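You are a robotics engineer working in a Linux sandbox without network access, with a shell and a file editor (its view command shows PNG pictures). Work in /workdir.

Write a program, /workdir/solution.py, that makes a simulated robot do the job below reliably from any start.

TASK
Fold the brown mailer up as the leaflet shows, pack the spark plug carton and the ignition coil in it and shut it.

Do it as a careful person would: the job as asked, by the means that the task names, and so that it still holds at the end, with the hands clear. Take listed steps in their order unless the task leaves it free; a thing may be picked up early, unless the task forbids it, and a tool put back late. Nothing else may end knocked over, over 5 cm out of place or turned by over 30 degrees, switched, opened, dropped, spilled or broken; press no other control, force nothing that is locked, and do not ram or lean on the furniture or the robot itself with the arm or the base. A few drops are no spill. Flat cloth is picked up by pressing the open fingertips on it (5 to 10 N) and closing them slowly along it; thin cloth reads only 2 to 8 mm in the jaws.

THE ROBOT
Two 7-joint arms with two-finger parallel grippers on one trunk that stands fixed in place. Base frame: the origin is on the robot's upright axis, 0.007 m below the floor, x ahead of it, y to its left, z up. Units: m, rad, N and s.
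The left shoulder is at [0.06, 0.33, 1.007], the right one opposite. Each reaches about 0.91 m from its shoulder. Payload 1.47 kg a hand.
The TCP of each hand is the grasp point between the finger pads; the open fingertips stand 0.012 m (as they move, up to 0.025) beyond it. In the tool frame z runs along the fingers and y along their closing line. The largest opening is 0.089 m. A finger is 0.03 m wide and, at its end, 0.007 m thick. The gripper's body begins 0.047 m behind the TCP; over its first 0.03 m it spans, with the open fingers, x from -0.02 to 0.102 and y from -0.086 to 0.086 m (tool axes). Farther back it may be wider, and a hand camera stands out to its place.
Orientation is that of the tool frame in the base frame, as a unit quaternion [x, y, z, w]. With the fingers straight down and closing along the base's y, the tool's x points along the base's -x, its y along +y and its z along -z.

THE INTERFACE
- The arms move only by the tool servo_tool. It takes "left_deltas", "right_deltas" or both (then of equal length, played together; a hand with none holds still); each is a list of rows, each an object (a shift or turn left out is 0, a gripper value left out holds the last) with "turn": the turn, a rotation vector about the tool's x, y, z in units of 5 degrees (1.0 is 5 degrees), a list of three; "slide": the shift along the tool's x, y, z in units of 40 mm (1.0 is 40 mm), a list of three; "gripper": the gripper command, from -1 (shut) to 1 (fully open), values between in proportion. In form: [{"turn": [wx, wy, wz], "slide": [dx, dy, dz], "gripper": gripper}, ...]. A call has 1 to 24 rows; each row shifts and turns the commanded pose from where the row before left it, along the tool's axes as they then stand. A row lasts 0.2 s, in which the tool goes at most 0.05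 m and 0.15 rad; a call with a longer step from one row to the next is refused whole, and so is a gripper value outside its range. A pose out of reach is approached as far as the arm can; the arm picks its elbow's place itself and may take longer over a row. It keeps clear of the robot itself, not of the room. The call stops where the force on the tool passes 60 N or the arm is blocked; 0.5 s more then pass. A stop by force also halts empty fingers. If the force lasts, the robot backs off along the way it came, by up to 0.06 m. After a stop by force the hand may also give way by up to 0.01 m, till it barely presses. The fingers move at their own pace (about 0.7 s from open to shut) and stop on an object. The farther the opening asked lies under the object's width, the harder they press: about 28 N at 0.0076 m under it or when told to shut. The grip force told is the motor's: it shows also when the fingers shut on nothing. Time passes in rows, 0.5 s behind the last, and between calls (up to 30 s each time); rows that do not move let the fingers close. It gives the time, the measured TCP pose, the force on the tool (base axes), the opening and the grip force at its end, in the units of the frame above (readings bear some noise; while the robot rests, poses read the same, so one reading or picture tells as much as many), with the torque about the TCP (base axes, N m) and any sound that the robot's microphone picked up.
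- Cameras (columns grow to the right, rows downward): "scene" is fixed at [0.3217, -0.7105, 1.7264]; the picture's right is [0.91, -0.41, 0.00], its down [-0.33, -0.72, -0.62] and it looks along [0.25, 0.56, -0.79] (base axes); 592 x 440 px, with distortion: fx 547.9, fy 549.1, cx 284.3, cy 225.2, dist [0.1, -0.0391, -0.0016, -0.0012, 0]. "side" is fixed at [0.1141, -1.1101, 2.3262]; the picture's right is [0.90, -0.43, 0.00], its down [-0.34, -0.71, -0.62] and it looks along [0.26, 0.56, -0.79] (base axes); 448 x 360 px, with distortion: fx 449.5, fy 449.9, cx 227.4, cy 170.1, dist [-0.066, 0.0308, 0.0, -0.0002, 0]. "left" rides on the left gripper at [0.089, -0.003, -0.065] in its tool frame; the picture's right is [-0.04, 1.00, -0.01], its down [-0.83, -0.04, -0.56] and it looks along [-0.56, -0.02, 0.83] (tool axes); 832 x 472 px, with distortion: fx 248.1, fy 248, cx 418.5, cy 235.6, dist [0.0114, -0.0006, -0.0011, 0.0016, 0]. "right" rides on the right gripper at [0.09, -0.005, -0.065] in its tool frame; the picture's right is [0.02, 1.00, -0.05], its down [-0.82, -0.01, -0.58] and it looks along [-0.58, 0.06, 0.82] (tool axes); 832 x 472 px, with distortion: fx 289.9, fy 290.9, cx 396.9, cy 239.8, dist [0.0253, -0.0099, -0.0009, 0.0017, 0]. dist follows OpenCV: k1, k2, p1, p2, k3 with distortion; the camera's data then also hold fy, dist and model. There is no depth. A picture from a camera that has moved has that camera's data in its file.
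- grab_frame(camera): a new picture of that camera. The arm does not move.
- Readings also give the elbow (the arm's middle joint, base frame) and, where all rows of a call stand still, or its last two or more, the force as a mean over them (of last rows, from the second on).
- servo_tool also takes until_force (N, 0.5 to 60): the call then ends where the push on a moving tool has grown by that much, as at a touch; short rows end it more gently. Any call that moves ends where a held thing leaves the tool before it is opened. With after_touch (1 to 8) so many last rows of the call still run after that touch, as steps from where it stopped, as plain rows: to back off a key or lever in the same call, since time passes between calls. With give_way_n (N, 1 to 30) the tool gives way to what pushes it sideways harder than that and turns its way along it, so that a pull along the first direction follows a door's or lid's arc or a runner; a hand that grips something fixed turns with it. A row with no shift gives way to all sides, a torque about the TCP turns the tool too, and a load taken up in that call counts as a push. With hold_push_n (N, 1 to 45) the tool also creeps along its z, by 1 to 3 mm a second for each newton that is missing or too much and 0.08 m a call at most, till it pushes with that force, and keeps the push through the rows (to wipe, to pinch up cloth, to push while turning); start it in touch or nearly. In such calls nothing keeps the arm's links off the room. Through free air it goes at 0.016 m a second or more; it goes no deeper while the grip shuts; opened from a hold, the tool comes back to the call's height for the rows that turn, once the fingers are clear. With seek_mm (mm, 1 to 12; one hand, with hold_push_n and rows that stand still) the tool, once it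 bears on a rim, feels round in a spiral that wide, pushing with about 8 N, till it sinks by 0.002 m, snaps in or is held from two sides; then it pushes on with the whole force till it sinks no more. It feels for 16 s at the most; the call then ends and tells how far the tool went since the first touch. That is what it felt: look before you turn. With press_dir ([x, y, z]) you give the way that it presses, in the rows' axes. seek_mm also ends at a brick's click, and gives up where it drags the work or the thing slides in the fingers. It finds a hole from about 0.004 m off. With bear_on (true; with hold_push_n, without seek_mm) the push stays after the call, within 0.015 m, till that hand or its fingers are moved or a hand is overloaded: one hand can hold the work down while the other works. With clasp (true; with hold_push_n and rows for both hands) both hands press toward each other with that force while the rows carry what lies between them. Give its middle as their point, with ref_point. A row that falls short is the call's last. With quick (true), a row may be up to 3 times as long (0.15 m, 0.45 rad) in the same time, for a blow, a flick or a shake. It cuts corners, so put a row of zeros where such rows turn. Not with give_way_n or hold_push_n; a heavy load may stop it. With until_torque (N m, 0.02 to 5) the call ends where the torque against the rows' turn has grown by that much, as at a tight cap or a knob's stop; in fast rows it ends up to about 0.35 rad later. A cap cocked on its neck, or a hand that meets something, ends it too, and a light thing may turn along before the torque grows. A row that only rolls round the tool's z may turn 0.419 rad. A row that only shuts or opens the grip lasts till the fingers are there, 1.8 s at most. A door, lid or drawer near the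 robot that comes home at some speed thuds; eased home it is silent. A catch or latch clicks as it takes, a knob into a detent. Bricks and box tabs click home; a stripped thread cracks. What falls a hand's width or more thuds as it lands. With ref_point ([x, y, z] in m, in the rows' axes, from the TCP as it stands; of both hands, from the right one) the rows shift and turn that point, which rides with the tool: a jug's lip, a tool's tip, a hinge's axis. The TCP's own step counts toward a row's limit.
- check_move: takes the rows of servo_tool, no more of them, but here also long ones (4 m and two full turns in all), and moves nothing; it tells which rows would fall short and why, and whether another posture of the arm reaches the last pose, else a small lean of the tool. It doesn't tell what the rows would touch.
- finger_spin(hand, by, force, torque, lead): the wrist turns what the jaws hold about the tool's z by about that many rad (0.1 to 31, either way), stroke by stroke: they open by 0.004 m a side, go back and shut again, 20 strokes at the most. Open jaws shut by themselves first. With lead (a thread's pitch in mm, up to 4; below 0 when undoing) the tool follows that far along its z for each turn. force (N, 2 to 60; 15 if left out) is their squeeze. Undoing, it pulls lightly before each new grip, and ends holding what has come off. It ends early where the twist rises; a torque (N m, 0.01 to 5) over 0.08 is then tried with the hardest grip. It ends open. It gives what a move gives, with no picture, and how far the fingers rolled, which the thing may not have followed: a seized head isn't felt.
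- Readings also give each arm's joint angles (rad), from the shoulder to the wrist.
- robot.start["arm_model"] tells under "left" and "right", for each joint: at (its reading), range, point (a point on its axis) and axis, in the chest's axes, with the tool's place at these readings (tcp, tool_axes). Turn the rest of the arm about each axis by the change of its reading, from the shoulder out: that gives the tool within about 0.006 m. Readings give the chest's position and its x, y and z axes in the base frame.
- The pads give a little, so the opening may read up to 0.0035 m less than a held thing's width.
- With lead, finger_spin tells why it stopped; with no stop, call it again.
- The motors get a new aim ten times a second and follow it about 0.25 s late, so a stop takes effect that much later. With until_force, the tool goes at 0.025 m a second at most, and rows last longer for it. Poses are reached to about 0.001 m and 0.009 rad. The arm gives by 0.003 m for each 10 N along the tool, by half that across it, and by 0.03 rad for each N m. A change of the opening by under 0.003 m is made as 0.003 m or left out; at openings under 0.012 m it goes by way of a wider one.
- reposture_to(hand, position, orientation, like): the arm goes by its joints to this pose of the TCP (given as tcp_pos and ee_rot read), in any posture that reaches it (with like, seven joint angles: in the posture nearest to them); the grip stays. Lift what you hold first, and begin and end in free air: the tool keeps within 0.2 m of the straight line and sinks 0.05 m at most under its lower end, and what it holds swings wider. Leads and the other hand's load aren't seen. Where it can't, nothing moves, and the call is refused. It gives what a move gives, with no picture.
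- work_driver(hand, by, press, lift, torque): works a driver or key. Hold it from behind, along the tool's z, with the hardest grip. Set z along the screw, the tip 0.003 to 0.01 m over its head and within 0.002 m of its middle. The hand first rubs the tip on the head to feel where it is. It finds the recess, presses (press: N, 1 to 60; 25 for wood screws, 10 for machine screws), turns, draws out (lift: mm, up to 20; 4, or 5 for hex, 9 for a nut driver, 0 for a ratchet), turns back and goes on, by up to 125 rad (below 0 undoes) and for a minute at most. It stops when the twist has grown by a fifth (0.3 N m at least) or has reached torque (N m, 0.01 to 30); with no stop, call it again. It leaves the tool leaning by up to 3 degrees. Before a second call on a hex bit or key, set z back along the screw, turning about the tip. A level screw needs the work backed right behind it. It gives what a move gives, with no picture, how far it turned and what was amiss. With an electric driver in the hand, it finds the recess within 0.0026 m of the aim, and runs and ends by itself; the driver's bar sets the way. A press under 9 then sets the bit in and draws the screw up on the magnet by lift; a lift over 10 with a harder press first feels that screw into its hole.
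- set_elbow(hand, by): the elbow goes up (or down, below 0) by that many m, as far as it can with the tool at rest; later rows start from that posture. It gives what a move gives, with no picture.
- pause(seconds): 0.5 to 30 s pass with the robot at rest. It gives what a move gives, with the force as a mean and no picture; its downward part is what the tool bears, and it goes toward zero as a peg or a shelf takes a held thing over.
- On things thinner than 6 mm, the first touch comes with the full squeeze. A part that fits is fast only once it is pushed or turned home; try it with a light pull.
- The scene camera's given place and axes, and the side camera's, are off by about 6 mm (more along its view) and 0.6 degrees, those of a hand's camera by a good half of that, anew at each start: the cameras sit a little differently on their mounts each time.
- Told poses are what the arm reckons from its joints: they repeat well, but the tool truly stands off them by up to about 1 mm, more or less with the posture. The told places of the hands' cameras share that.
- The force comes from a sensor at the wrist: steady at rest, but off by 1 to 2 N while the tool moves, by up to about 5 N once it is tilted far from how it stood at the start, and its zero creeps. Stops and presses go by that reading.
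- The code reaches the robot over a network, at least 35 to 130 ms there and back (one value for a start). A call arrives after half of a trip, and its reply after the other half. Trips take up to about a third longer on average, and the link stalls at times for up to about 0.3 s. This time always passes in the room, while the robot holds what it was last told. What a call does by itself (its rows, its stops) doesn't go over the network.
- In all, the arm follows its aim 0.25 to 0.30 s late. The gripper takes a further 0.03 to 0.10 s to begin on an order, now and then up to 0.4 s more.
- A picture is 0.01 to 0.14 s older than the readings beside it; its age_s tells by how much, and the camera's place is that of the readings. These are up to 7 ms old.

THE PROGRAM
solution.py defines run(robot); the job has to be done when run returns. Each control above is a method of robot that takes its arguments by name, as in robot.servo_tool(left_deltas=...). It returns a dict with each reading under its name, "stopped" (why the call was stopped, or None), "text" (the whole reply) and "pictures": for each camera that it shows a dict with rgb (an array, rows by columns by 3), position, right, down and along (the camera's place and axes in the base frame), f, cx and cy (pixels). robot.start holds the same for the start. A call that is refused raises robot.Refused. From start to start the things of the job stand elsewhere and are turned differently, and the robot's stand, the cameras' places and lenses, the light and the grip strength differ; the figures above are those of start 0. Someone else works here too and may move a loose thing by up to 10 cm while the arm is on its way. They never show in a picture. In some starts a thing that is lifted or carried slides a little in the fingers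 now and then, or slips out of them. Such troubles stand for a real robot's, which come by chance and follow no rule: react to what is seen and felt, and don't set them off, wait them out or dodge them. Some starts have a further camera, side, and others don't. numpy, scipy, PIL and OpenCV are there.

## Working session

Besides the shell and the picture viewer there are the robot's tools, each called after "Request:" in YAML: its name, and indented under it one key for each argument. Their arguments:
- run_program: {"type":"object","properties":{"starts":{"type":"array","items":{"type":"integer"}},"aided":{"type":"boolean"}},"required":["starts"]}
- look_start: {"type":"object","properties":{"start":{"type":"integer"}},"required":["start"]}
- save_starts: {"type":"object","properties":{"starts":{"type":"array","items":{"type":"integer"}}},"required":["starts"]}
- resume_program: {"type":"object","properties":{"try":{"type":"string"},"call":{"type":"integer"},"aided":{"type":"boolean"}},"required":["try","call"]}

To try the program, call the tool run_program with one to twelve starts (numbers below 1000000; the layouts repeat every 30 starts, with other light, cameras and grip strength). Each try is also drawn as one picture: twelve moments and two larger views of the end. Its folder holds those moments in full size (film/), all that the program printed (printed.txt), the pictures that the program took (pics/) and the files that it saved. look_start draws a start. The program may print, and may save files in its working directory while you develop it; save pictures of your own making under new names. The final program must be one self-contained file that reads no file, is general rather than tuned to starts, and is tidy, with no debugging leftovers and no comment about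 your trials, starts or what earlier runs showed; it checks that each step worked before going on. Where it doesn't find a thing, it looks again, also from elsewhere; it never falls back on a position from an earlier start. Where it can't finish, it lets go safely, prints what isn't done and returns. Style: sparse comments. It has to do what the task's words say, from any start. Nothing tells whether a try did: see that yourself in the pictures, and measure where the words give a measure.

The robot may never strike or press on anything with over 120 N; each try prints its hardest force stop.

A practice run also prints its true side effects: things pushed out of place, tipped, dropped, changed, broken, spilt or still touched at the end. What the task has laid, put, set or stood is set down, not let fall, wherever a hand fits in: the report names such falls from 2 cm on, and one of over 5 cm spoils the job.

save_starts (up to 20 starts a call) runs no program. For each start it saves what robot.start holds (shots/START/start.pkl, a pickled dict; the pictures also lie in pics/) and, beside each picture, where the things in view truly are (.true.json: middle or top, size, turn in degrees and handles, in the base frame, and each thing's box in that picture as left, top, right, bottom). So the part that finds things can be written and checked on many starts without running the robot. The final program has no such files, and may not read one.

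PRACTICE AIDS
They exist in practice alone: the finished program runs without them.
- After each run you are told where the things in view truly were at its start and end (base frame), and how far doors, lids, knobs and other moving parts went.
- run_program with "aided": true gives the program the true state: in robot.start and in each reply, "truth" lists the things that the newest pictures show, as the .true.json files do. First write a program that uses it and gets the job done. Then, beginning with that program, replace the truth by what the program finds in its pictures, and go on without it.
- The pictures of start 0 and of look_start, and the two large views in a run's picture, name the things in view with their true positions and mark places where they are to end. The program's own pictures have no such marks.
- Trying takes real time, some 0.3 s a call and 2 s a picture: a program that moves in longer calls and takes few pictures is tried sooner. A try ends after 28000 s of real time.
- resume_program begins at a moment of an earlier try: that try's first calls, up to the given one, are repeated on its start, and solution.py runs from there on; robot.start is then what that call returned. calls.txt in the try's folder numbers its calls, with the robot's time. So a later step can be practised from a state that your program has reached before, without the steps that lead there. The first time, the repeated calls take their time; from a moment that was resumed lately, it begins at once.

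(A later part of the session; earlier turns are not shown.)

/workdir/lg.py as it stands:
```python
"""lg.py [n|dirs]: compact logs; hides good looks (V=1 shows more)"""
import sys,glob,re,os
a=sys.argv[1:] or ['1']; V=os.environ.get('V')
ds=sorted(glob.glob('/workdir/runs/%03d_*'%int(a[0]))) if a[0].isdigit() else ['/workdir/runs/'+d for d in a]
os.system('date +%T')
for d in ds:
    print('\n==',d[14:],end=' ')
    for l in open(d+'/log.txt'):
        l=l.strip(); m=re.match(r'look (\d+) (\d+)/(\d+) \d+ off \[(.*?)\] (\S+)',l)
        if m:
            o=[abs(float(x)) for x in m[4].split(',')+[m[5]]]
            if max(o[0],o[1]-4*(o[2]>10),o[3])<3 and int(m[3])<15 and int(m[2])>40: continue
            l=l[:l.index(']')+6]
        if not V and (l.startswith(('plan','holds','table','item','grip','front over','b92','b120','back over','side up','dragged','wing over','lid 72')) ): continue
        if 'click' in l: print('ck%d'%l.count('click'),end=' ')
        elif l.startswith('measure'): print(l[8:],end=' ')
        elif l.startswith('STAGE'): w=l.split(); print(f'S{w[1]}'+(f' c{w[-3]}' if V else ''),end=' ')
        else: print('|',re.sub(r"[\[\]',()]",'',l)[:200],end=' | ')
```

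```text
truly, at the end (base frame, m): brown mailer middle [0.549, -0.081, 0.737], turned -92.0 degrees; spark plug carton middle [0.554, -0.114, 0.75], turned -3.0 degrees; brown mailer inside top [0.553, -0.082, 0.738], turned -92.0 degrees; ignition coil middle [0.554, -0.056, 0.749], turned -3.0 degrees; brown mailer left wall top middle [0.552, 0.005, 0.792], turned to 83.4 degrees (shut 90.0, open 0.0); brown mailer right wall top middle [0.545, -0.168, 0.792], turned to 83.9 degrees (shut 90.0, open 0.0); brown mailer left lid wing middle [0.552, -0.002, 0.769], turned to 89.9 degrees (shut 90.0, open 0.0); brown mailer left outer wall middle [0.552, 0.008, 0.764], turned to 89.5 degrees (shut 90.0, open 0.0); brown mailer right lid wing middle [0.545, -0.161, 0.769], turned to 89.9 degrees (shut 90.0, open 0.0); brown mailer left inner wall middle [0.552, 0.002, 0.765], turned to 95.8 degrees (shut 90.0, open 0.0); brown mailer left front ear middle [0.52, 0.007, 0.763], turned to 89.5 degrees (shut 90.0, open 0.0); brown mailer right outer wall middle [0.545, -0.171, 0.764], turned to 89.5 degrees (shut 90.0, open 0.0); brown mailer right inner wall middle [0.546, -0.165, 0.765], turned to 95.3 degrees (shut 90.0, open 0.0); brown mailer right front ear middle [0.514, -0.167, 0.763], turned to 89.5 degrees (shut 90.0, open 0.0); brown mailer left back ear middle [0.583, 0.004, 0.762], turned to 89.5 degrees (shut 90.0, open 0.0); brown mailer right back ear middle [0.577, -0.17, 0.762], turned to 89.5 degrees (shut 90.0, open 0.0)
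truly, parts that move: brown mailer left inner wall turns from 90 (shut) to 0 (open) degrees: 0 at the start, 0 to 109.4 on the way, 95.8 at the end; brown mailer left wall top turns from 90 (shut) to 0 (open) degrees: 0 at the start, -0.2 to 99.1 on the way, 83.4 at the end; brown mailer left front ear turns from 90 (shut) to 0 (open) degrees: -0 at the start, -45.4 to 143.4 on the way, 89.5 at the end; brown mailer left outer wall turns from 90 (shut) to 0 (open) degrees: -0 at the start, -0 to 90.5 on the way, 89.5 at the end; brown mailer left back ear turns from 90 (shut) to 0 (open) degrees: 0 at the start, -29.3 to 139.3 on the way, 89.5 at the end; brown mailer right front ear turns from 90 (shut) to 0 (open) degrees: -0 at the start, -45.4 to 145.2 on the way, 89.5 at the end; brown mailer front wall turns from 90 (shut) to 0 (open) degrees: 0 at the start, 0 to 152.1 on the way, 89.4 at the end; brown mailer left lid wing turns from 90 (shut) to 0 (open) degrees: 0 at the start, 0 to 152.8 on the way, 89.9 at the end
fold the front wall: the fold stands at 115 degrees
pack the coil: the coil has moved
The mailer is folded, packed and shut.

start 74: the program ran to its end; ended at 945 s after 553 calls; force stops 0; side effects: none; picture: runs/051_start74/film.png
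truly, at the start (base frame, m): brown mailer middle [0.62, -0.088, 0.738], turned 18.0 degrees; spark plug carton middle [0.497, 0.255, 0.75], turned -74.0 degrees; brown mailer inside top [0.619, -0.084, 0.739], turned 18.0 degrees; ignition coil middle [0.474, -0.296, 0.747], turned -1.0 degrees; brown mailer left front ear middle [0.54, -0.201, 0.738], turned to -0.0 degrees (shut 90.0, open 0.0); brown mailer left inner wall middle [0.452, -0.143, 0.738], turned to 0.0 degrees (shut 90.0, open 0.0); brown mailer left wall top middle [0.48, -0.134, 0.738], turned to 0.0 degrees (shut 90.0, open 0.0); brown mailer left outer wall middle [0.509, -0.125, 0.738], turned to -0.0 degrees (shut 90.0, open 0.0); brown mailer front wall middle [0.646, -0.167, 0.738], turned to 0.0 degrees (shut 90.0, open 0.0); brown mailer left back ear middle [0.489, -0.045, 0.738], turned to 0.0 degrees (shut 90.0, open 0.0); brown mailer left lid wing middle [0.473, 0.04, 0.738], turned to 0.0 degrees (shut 90.0, open 0.0); brown mailer tuck flap middle [0.544, 0.144, 0.738], turned to -0.0 degrees (shut 90.0, open 0.0); brown mailer right front ear middle [0.751, -0.132, 0.738], turned to -0.0 degrees (shut 90.0, open 0.0); brown mailer back wall middle [0.594, -0.009, 0.738], turned to -0.0 degrees (shut 90.0, open 0.0); brown mailer lid middle [0.569, 0.069, 0.738], turned to -0.0 degrees (shut 90.0, open 0.0); brown mailer right outer wall middle [0.731, -0.052, 0.738], turned to -0.0 degrees (shut 90.0, open 0.0)
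truly, at the end (base frame, m): brown mailer middle [0.558, 0.007, 0.738], turned -92.0 degrees; spark plug carton middle [0.564, 0.038, 0.753], turned -1.0 degrees; brown mailer inside top [0.562, 0.007, 0.739], turned -92.0 degrees; ignition coil middle [0.566, -0.02, 0.749], turned 179.0 degrees; brown mailer tuck flap middle [0.514, 0.008, 0.877], turned to -29.0 degrees (shut 90.0, open 0.0); brown mailer right lid wing middle [0.554, -0.072, 0.808], turned to 90.6 degrees (shut 90.0, open 0.0); brown mailer left lid wing middle [0.559, 0.088, 0.808], turned to 88.0 degrees (shut 90.0, open 0.0); brown mailer right wall top middle [0.556, -0.08, 0.792], turned to 83.9 degrees (shut 90.0, open 0.0); brown mailer left wall top middle [0.561, 0.094, 0.792], turned to 86.9 degrees (shut 90.0, open 0.0); brown mailer lid middle [0.569, 0.007, 0.824], turned to 54.6 degrees (shut 90.0, open 0.0); brown mailer right outer wall middle [0.556, -0.083, 0.765], turned to 89.5 degrees (shut 90.0, open 0.0); brown mailer right front ear middle [0.524, -0.079, 0.764], turned to 89.5 degrees (shut 90.0, open 0.0); brown mailer right inner wall middle [0.556, -0.077, 0.766], turned to 95.3 degrees (shut 90.0, open 0.0); brown mailer left outer wall middle [0.561, 0.097, 0.765], turned to 89.5 degrees (shut 90.0, open 0.0); brown mailer left front ear middle [0.529, 0.095, 0.764], turned to 89.5 degrees (shut 90.0, open 0.0); brown mailer left inner wall middle [0.561, 0.091, 0.766], turned to 92.3 degrees (shut 90.0, open 0.0)
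truly, parts that move: brown mailer left front ear turns from 90 (shut) to 0 (open) degrees: -0 at the start, -25.2 to 139.2 on the way, 89.5 at the end; brown mailer left inner wall turns from 90 (shut) to 0 (open) degrees: 0 at the start, 0 to 109.1 on the way, 92.3 at the end; brown mailer left wall top turns from 90 (shut) to 0 (open) degrees: 0 at the start, -0.2 to 98.5 on the way, 86.9 at the end; brown mailer left outer wall turns from 90 (shut) to 0 (open) degrees: -0 at the start, -0 to 90.5 on the way, 89.5 at the end; brown mailer front wall turns from 90 (shut) to 0 (open) degrees: 0 at the start, 0 to 146.4 on the way, 89.1 at the end; brown mailer left back ear turns from 90 (shut) to 0 (open) degrees: 0 at the start, -58.1 to 138.8 on the way, 89.5 at the end; brown mailer left lid wing turns from 90 (shut) to 0 (open) degrees: 0 at the start, 0 to 150.2 on the way, 88 at the end; brown mailer tuck flap turns from 90 (shut) to 0 (open) degrees: -0 at the start, -69.5 to 82.1 on the way, -29 at the end
The mailer is folded, packed and shut.

start 76: the program ran to its end; ended at 903 s after 535 calls; force stops 0; side effects: none; picture: runs/051_start76/film.png
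truly, at the start (base frame, m): brown mailer middle [0.581, -0.283, 0.749], turned 17.0 degrees; spark plug carton middle [0.581, 0.186, 0.76], turned -36.0 degrees; brown mailer inside top [0.58, -0.279, 0.75], turned 17.0 degrees; ignition coil middle [0.633, -0.489, 0.758], turned -17.0 degrees; brown mailer left front ear middle [0.499, -0.394, 0.749], turned to -0.0 degrees (shut 90.0, open 0.0); brown mailer tuck flap middle [0.51, -0.049, 0.749], turned to -0.0 degrees (shut 90.0, open 0.0); brown mailer left wall top middle [0.44, -0.326, 0.749], turned to -0.0 degrees (shut 90.0, open 0.0); brown mailer left outer wall middle [0.469, -0.317, 0.749], turned to -0.0 degrees (shut 90.0, open 0.0); brown mailer left inner wall middle [0.412, -0.334, 0.749], turned to -0.0 degrees (shut 90.0, open 0.0); brown mailer front wall middle [0.605, -0.362, 0.749], turned to 0.0 degrees (shut 90.0, open 0.0); brown mailer lid middle [0.533, -0.124, 0.749], turned to -0.0 degrees (shut 90.0, open 0.0); brown mailer left lid wing middle [0.437, -0.152, 0.749], turned to 0.0 degrees (shut 90.0, open 0.0); brown mailer left back ear middle [0.451, -0.237, 0.749], turned to 0.0 degrees (shut 90.0, open 0.0); brown mailer right lid wing middle [0.628, -0.094, 0.749], turned to 0.0 degrees (shut 90.0, open 0.0); brown mailer back wall middle [0.557, -0.203, 0.749], turned to -0.0 degrees (shut 90.0, open 0.0); brown mailer right front ear middle [0.711, -0.329, 0.749], turned to -0.0 degrees (shut 90.0, open 0.0)
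truly, at the end (base frame, m): brown mailer middle [0.549, -0.084, 0.749], turned -96.0 degrees; spark plug carton middle [0.561, -0.055, 0.763], turned 174.0 degrees; brown mailer inside top [0.553, -0.084, 0.75], turned -96.0 degrees; ignition coil middle [0.553, -0.112, 0.761], turned 175.0 degrees; brown mailer left wall top middle [0.558, 0.003, 0.804], turned to 83.7 degrees (shut 90.0, open 0.0); brown mailer right wall top middle [0.54, -0.17, 0.804], turned to 84.0 degrees (shut 90.0, open 0.0); brown mailer left lid wing middle [0.556, -0.004, 0.781], turned to 89.1 degrees (shut 90.0, open 0.0); brown mailer right lid wing middle [0.54, -0.162, 0.781], turned to 93.1 degrees (shut 90.0, open 0.0); brown mailer left outer wall middle [0.558, 0.005, 0.776], turned to 89.5 degrees (shut 90.0, open 0.0); brown mailer right outer wall middle [0.54, -0.173, 0.776], turned to 89.5 degrees (shut 90.0, open 0.0); brown mailer left inner wall middle [0.557, -0.001, 0.777], turned to 95.5 degrees (shut 90.0, open 0.0); brown mailer right inner wall middle [0.54, -0.167, 0.777], turned to 95.3 degrees (shut 90.0, open 0.0); brown mailer left front ear middle [0.526, 0.006, 0.775], turned to 89.5 degrees (shut 90.0, open 0.0); brown mailer right front ear middle [0.508, -0.167, 0.775], turned to 89.5 degrees (shut 90.0, open 0.0); brown mailer left back ear middle [0.589, -0.001, 0.774], turned to 89.5 degrees (shut 90.0, open 0.0); brown mailer right back ear middle [0.571, -0.174, 0.774], turned to 89.5 degrees (shut 90.0, open 0.0)
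truly, parts that move: brown mailer left front ear turns from 90 (shut) to 0 (open) degrees: -0 at the start, -25.4 to 140.8 on the way, 89.5 at the end; brown mailer tuck flap turns from 90 (shut) to 0 (open) degrees: -0 at the start, -0 to 117.7 on the way, 88.5 at the end; brown mailer left wall top turns from 90 (shut) to 0 (open) degrees: -0 at the start, -0.2 to 98.8 on the way, 83.7 at the end; brown mailer left outer wall turns from 90 (shut) to 0 (open) degrees: -0 at the start, -0 to 90.5 on the way, 89.5 at the end; brown mailer left inner wall turns from 90 (shut) to 0 (open) degrees: -0 at the start, -0 to 108.1 on the way, 95.5 at the end; brown mailer front wall turns from 90 (shut) to 0 (open) degrees: 0 at the start, -1.4 to 146.5 on the way, 89.2 at the end; brown mailer lid turns from 90 (shut) to 0 (open) degrees: -0 at the start, -5.2 to 91.1 on the way, 91 at the end; brown mailer left lid wing turns from 90 (shut) to 0 (open) degrees: 0 at the start, -0.1 to 152.5 on the way, 89.1 at the end
pack the coil: the coil has moved
The mailer is folded, packed and shut.

start 80: the program ran to its end; ended at 1184 s after 759 calls; force stops 0; side effects: none; picture: runs/051_start80/film.png
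truly, at the start (base frame, m): brown mailer middle [0.618, -0.2, 0.744], turned -6.0 degrees; spark plug carton middle [0.802, 0.123, 0.757], turned -142.0 degrees; brown mailer inside top [0.618, -0.196, 0.745], turned -6.0 degrees; ignition coil middle [0.611, -0.387, 0.754], turned 83.0 degrees; brown mailer left lid wing middle [0.535, -0.024, 0.744], turned to 0.0 degrees (shut 90.0, open 0.0); brown mailer left front ear middle [0.499, -0.271, 0.744], turned to -0.0 degrees (shut 90.0, open 0.0); brown mailer tuck flap middle [0.642, 0.043, 0.744], turned to -0.0 degrees (shut 90.0, open 0.0); brown mailer left inner wall middle [0.442, -0.183, 0.744], turned to -0.0 degrees (shut 90.0, open 0.0); brown mailer left wall top middle [0.471, -0.186, 0.744], turned to -0.0 degrees (shut 90.0, open 0.0); brown mailer left outer wall middle [0.501, -0.189, 0.744], turned to -0.0 degrees (shut 90.0, open 0.0); brown mailer lid middle [0.634, -0.035, 0.744], turned to -0.0 degrees (shut 90.0, open 0.0); brown mailer left back ear middle [0.515, -0.107, 0.744], turned to 0.0 degrees (shut 90.0, open 0.0); brown mailer front wall middle [0.609, -0.283, 0.744], turned to 0.0 degrees (shut 90.0, open 0.0); brown mailer back wall middle [0.626, -0.117, 0.744], turned to -0.0 degrees (shut 90.0, open 0.0); brown mailer right lid wing middle [0.734, -0.044, 0.744], turned to 0.0 degrees (shut 90.0, open 0.0); brown mailer right front ear middle [0.72, -0.293, 0.744], turned to -0.0 degrees (shut 90.0, open 0.0)
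truly, at the end (base frame, m): brown mailer middle [0.557, -0.096, 0.744], turned -94.0 degrees; spark plug carton middle [0.563, -0.065, 0.759], turned -4.0 degrees; brown mailer inside top [0.561, -0.096, 0.745], turned -94.0 degrees; ignition coil middle [0.564, -0.124, 0.756], turned 176.0 degrees; brown mailer left wall top middle [0.564, -0.009, 0.798], turned to 83.9 degrees (shut 90.0, open 0.0); brown mailer right wall top middle [0.55, -0.183, 0.799], turned to 83.3 degrees (shut 90.0, open 0.0); brown mailer left lid wing middle [0.562, -0.016, 0.776], turned to 90.3 degrees (shut 90.0, open 0.0); brown mailer left outer wall middle [0.564, -0.006, 0.771], turned to 89.5 degrees (shut 90.0, open 0.0); brown mailer right lid wing middle [0.55, -0.175, 0.776], turned to 90.0 degrees (shut 90.0, open 0.0); brown mailer left inner wall middle [0.563, -0.012, 0.772], turned to 95.3 degrees (shut 90.0, open 0.0); brown mailer left front ear middle [0.532, -0.007, 0.77], turned to 89.5 degrees (shut 90.0, open 0.0); brown mailer right outer wall middle [0.55, -0.185, 0.771], turned to 89.6 degrees (shut 90.0, open 0.0); brown mailer right inner wall middle [0.55, -0.179, 0.772], turned to 96.5 degrees (shut 90.0, open 0.0); brown mailer right front ear middle [0.518, -0.18, 0.77], turned to 89.5 degrees (shut 90.0, open 0.0); brown mailer left back ear middle [0.594, -0.012, 0.769], turned to 89.5 degrees (shut 90.0, open 0.0); brown mailer right back ear middle [0.581, -0.185, 0.769], turned to 89.5 degrees (shut 90.0, open 0.0)
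truly, parts that move: brown mailer left lid wing turns from 90 (shut) to 0 (open) degrees: 0 at the start, 0 to 153.7 on the way, 90.3 at the end; brown mailer left front ear turns from 90 (shut) to 0 (open) degrees: -0 at the start, -10.2 to 140.1 on the way, 89.5 at the end; brown mailer tuck flap turns from 90 (shut) to 0 (open) degrees: -0 at the start, -0 to 115 on the way, 88.4 at the end; brown mailer left inner wall turns from 90 (shut) to 0 (open) degrees: -0 at the start, -0 to 108.5 on the way, 95.3 at the end; brown mailer left wall top turns from 90 (shut) to 0 (open) degrees: -0 at the start, -0.2 to 83.9 on the way, 83.9 at the end; brown mailer left outer wall turns from 90 (shut) to 0 (open) degrees: -0 at the start, -0 to 90.5 on the way, 89.5 at the end; brown mailer lid turns from 90 (shut) to 0 (open) degrees: -0 at the start, -4.7 to 91.2 on the way, 91.1 at the end; brown mailer left back ear turns from 90 (shut) to 0 (open) degrees: 0 at the start, -37.7 to 139.5 on the way, 89.5 at the end
crease the back wall: a move was stopped: stopped in row 3 (left hand): the held thing left the tool; the commanded pose is now the measured one
pack the coil: a move was stopped: stopped in row 5 (right hand): the held thing left the tool; the commanded pose is now the measured one
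The mailer is folded, packed and shut.
```

```bash
cd /workdir && python3 lg.py 51 | cut -c1-900
```

```text
11:49:01

== 051_start31 S0 S1 | FAILED 44 the carton has moved | | failed 45 off -0.5 0.3 -0.3 0.2 | S1' bw 25/25 S2 fw 87/88 S3 bw 92 S4 | FAILED 233 the mailer has moved | | failed 234 off 0.9 0.3 0.7 0.3 1 | S4' rbe 82/80 rfe 16/18 rbe 82/80 rfe 15/18 | look 2 433/19 291 off 1.7 0.1 0.7 -0.5 | rbe 80/80 rfe 76/81 S5 lbe 80/79 lfe 80/82 S6 ck2 low 92/90 S7 ck2 row 92/90 S8 S9 S10 tf 40/39 S11 rlw 83/89 S12 llw 88/90 S13 l 96 | DONE 903.5 | 
== 051_start43 S0 S1 bw 24/23 S2 | look 3 133/0 171 off -3.0 4.0 22.0 0.0  | fw 86/88 S3 | look 2 158/0 193 off -3.3 3.9 21.0 -0.0 | bw 93 S4 | look 3 219/0 251 off -3.2 0.3 0.0 -0.4 | | look 1 106/0 256 off -3.1 -0.7 0.0 -0.4 | rbe 78/78 rfe 82/81 S5 lbe 80/79 lfe 80/80 S6 ck2 low 92/90 S7 ck2 row 90/90 S8 S9 S10 | look 2 276/0 440 off -0.8 -4.1 0.0 0.2 | tf 43/42 S11 rlw 87/88 S12 llw 90/90 S13 l 92/91 | DONE 868.5 | 
== 051_start58 S0 S1 bw 23/23 S2 fw 86/90 S3 | LOOKFAIL 190 | | FAILED 190 the mailer is not seen where it should be | | failed 191 off -3.8 12.8 -0.4 3.4  l=20 lbe=-18 rbe=-18 | S3' bw 105 bw 100 | look 75 237/30 205 off 0.1 0.3 -0.4 0.1  | | FAILED 205 the mailer has moved | | failed 206 off 0.1 0.3 -0.4 0.1 | S3'' bw 100/91 bw 96 | look 75 231/23 229 off 0.4 -0.1 -0.4 -0.0 | | FAILED 229 the mailer has moved | | failed 230 off 0.4 -0.1 -0.4 -0.0 | S3''' bw 95/91 bw 91 | FAILED 253 the mailer has moved | | failed 254 off 0.1 -0.2 -0.4 0.4 | S3'''' bw 92/91 bw 91 | FAILED 277 the mailer has moved | | failed 278 off 0.0 -0.7 -0.4 -0.0 | 
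== 051_start62 S0 S1 bw 23/24 S2 fw 86/87 S3 | look 3 431/16 206 off -1.1 0.1 0.2 -0.5 | bw 90 S4 | look 3 421/15 221 off -0.4 0.4 0.2 -0.3 | | look 2 433/18 250 off -0.8 -0.3 0.2 0.4 | rbe 78/80 rfe 78/82 S5 lbe 78/80 lfe 80/82 S6 ck2 low 90/90 S7 ck2 row 92/90 S8 S9 S10 tf 39/40 S11 rlw 91/89 S12 llw 87/92 S13 l 90/91 | DONE 826.7 | 
== 051_start63 S0 S1 bw 23/23 S2 fw 86/89 S3 bw 91 S4 | look 10 180/17 280 off -0.6 1.0 -0.1 0.3  | rbe 80/80 rfe 84/84 S5 lbe 80/80 lfe 80/82 S6 ck2 low 92/90 S7 ck2 row 94/90 S8 S9 S10 tf 41/42 S11 rlw 79/92 | FAILED 492 the fold stands at 79 degrees | | failed 493 off -0.6 1.4 -0.1 0.3 | S11' rlw 94/92 rlw 83/92 rlw 91/97 S12 llw 87/89 S13 | look 4 267/8 571 off -3.9 0.2 -0.1 0.0 | | look 1 243/0 576 off -3.1 0.6 -0.1 -0.1 | l 96 | DONE 990.6 | 
== 051_start65 S0 S1 bw 24/23 S2 fw 115/84 | FAILED 130 the fold stands at 115 degrees | | failed 131 off -0.2 3.6 19.4 0.2 21 | S2' fw 114/84 fw 113/84 fw 87/91 S3 bw 89 S4 | look 3 229/19 209 off -1.6 -0.3 -0.6 0.8  | | look 1 173/17 243 off -0.0 -0.6 -0.6 -0.1 | | look 1 390/21 250 off -0.1 0.5 -0.6 -0.2 | rbe 76/79 rfe 80/83 S5 lbe 78/79 lfe 80/82 S6 ck2 low 90/90 S7 ck2 row 92/90 S8 S9 | FAILED 377 the coil has moved | | failed 378 off -0.4 0.5 -0.6 0.0 | S9' S10 tf 39/40 S11 rlw 89/90 S12 llw 87/90 S13 | look 3 274/0 513 off -3.5 0.1 -0.6 0.4 | l 92 | DONE 887.0 | 
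== 051_start74 S0 S1 bw 23/23 S2 fw 88/87 S3 | look 18 385/20 252 off 0.5 0.0 0.4 0.0  | bw 95 S4 | look 0 299/24 255 off 0.5 0.4 0.4 0.1  | | look 1 215/16 258 off 1.3 0.5 0.4 0.4  | | look 1 458/15 296 off 0.5 -0.8 0.4 0.2 | rbe 78/79 rfe 76/82 S5 lbe 80/79 lfe 82/80 S6 ck2 low 92/90 S7 ck2 row 90/90 S8 S9 S10 tf 39/40 S11 rlw 87/91 S12 llw 89/88 S13 l 90/55 | DONE 944.7 | 
== 051_start76 S0 S1 bw 23/23 S2 fw 87/87 S3 bw 94 S4 | look 1 414/15 247 off 0.5 -0.3 0.2 0.0 | rbe 78/79 rfe 78/79 S5 lbe 80/80 lfe 80/80 S6 ck2 low 92/90 S7 ck2 row 90/90 S8 S9 | FAILED 375 the coil has moved | | failed 376 off 0.7 1.4 0.2 0.1 | S9' S10 tf 41/42 S11 rlw 93/93 S12 llw 88/89 S13 l 92 | DONE 902.5 | 
== 051_start80 S0 S1 | ! 323.7 stopped in row 3 left hand: the held thing left the tool; the commanded pose is now the measured one | | FAILED 225 a move was stopped: stopped in row 3 left hand: the held thing left the tool; the commanded pose is now the measured one | | failed 226 off -0.5 -0.6 0.5 -0.5 | S1' bw 26/26 S2 | look 14 380/26 372 off 0.9 0.1 0.5 0.5  | fw 85/84 S3 bw 91 S4 | look 1 218/19 416 off -0.0 -0.1 0.5 -0.1 | | look 1 189/17 419 off 0.4 0.2 0.5 0.1  | | look 0 426/29 428 off 0.2 -0.3 0.5 0.5 | rbe 80/79 rfe 78/80 S5 lbe 80/80 lfe 80/80 S6 ck2 low 92/90 S7 ck2 row 92/90 S8 S9 | ! 932.6 stopped in row 5 right hand: the held thing left the tool; the commanded pose is now the measured one | | FAILED 602 a move was stopped: stopped in row 5 right hand: the held thing left the tool; the commanded pose is now the measured one | | failed 603 off 0.2 1.1 0.5 0.6 | S9' S10 tf 
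```

```bash
cd /workdir && ls && wc -l dev/*.py && cat mk.py
```

```text
__pycache__
cam.py
dev
dev_049
ed.py
geo.py
last.sh
layouts.pkl
lg.py
lib.py
ll.sh
mk.py
mont.py
pics
pics.py
plan_view.py
runs
shots
solution.py
start0
summ.py
t_find.py
t_ik.py
t_in.py
t_items.py
t_kin.py
t_look.py
t_map.py
t_meas.py
t_plan.py
t_sharp.py
t_surv.py
t_tab.py
     7 dev/aid.py
   122 dev/base.py
    90 dev/dbg.py
    18 dev/e1.py
    36 dev/e2.py
    20 dev/e3.py
   261 dev/m0_motion.py
   326 dev/m1_sight.py
    81 dev/m1b_push.py
   303 dev/m2_bench.py
   429 dev/m3_fold.py
    10 dev/m4_run.py
   294 dev/old_m2_fold.py
   164 dev/old_m2_onehand.py
   294 dev/old_m2_v039.py
     1 dev/x_all.py
     5 dev/x_back.py
    11 dev/x_click.py
    10 dev/x_ears.py
     5 dev/x_exp.py
     1 dev/x_len.py
     4 dev/x_lid.py
    13 dev/x_probe.py
    14 dev/x_side.py
    22 dev/x_walls.py
  2541 total
"""mk.py main [until] [run stage]: builds a development solution.py"""
import sys,pickle,py_compile,glob
main=sys.argv[1]; until=int(sys.argv[2]) if len(sys.argv)>2 else 99; res=None
def records(d):
    f=open(d+'/looks.pkl','rb')
    while True:
        try: yield pickle.load(f)
        except EOFError: return
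if len(sys.argv)>3:
    r=[r for r in records('runs/'+sys.argv[3]) if r['kind']=='stage' and r['k']==int(sys.argv[4])][0]
    res={k:r[k] for k in ('call','k','after')}; print('resume',sys.argv[3],'call',r['call'])
s=''.join(open(f'dev/{f}.py').read() for f in ('m0_motion','m1_sight','m1b_push','m2_bench','m3_fold','m4_run','dbg'))
open('solution.py','w').write(s+f'RESUME = {res!r}\nUNTIL = {until}\n'+open(f'dev/{main}.py').read()); py_compile.compile('solution.py',doraise=True)
```

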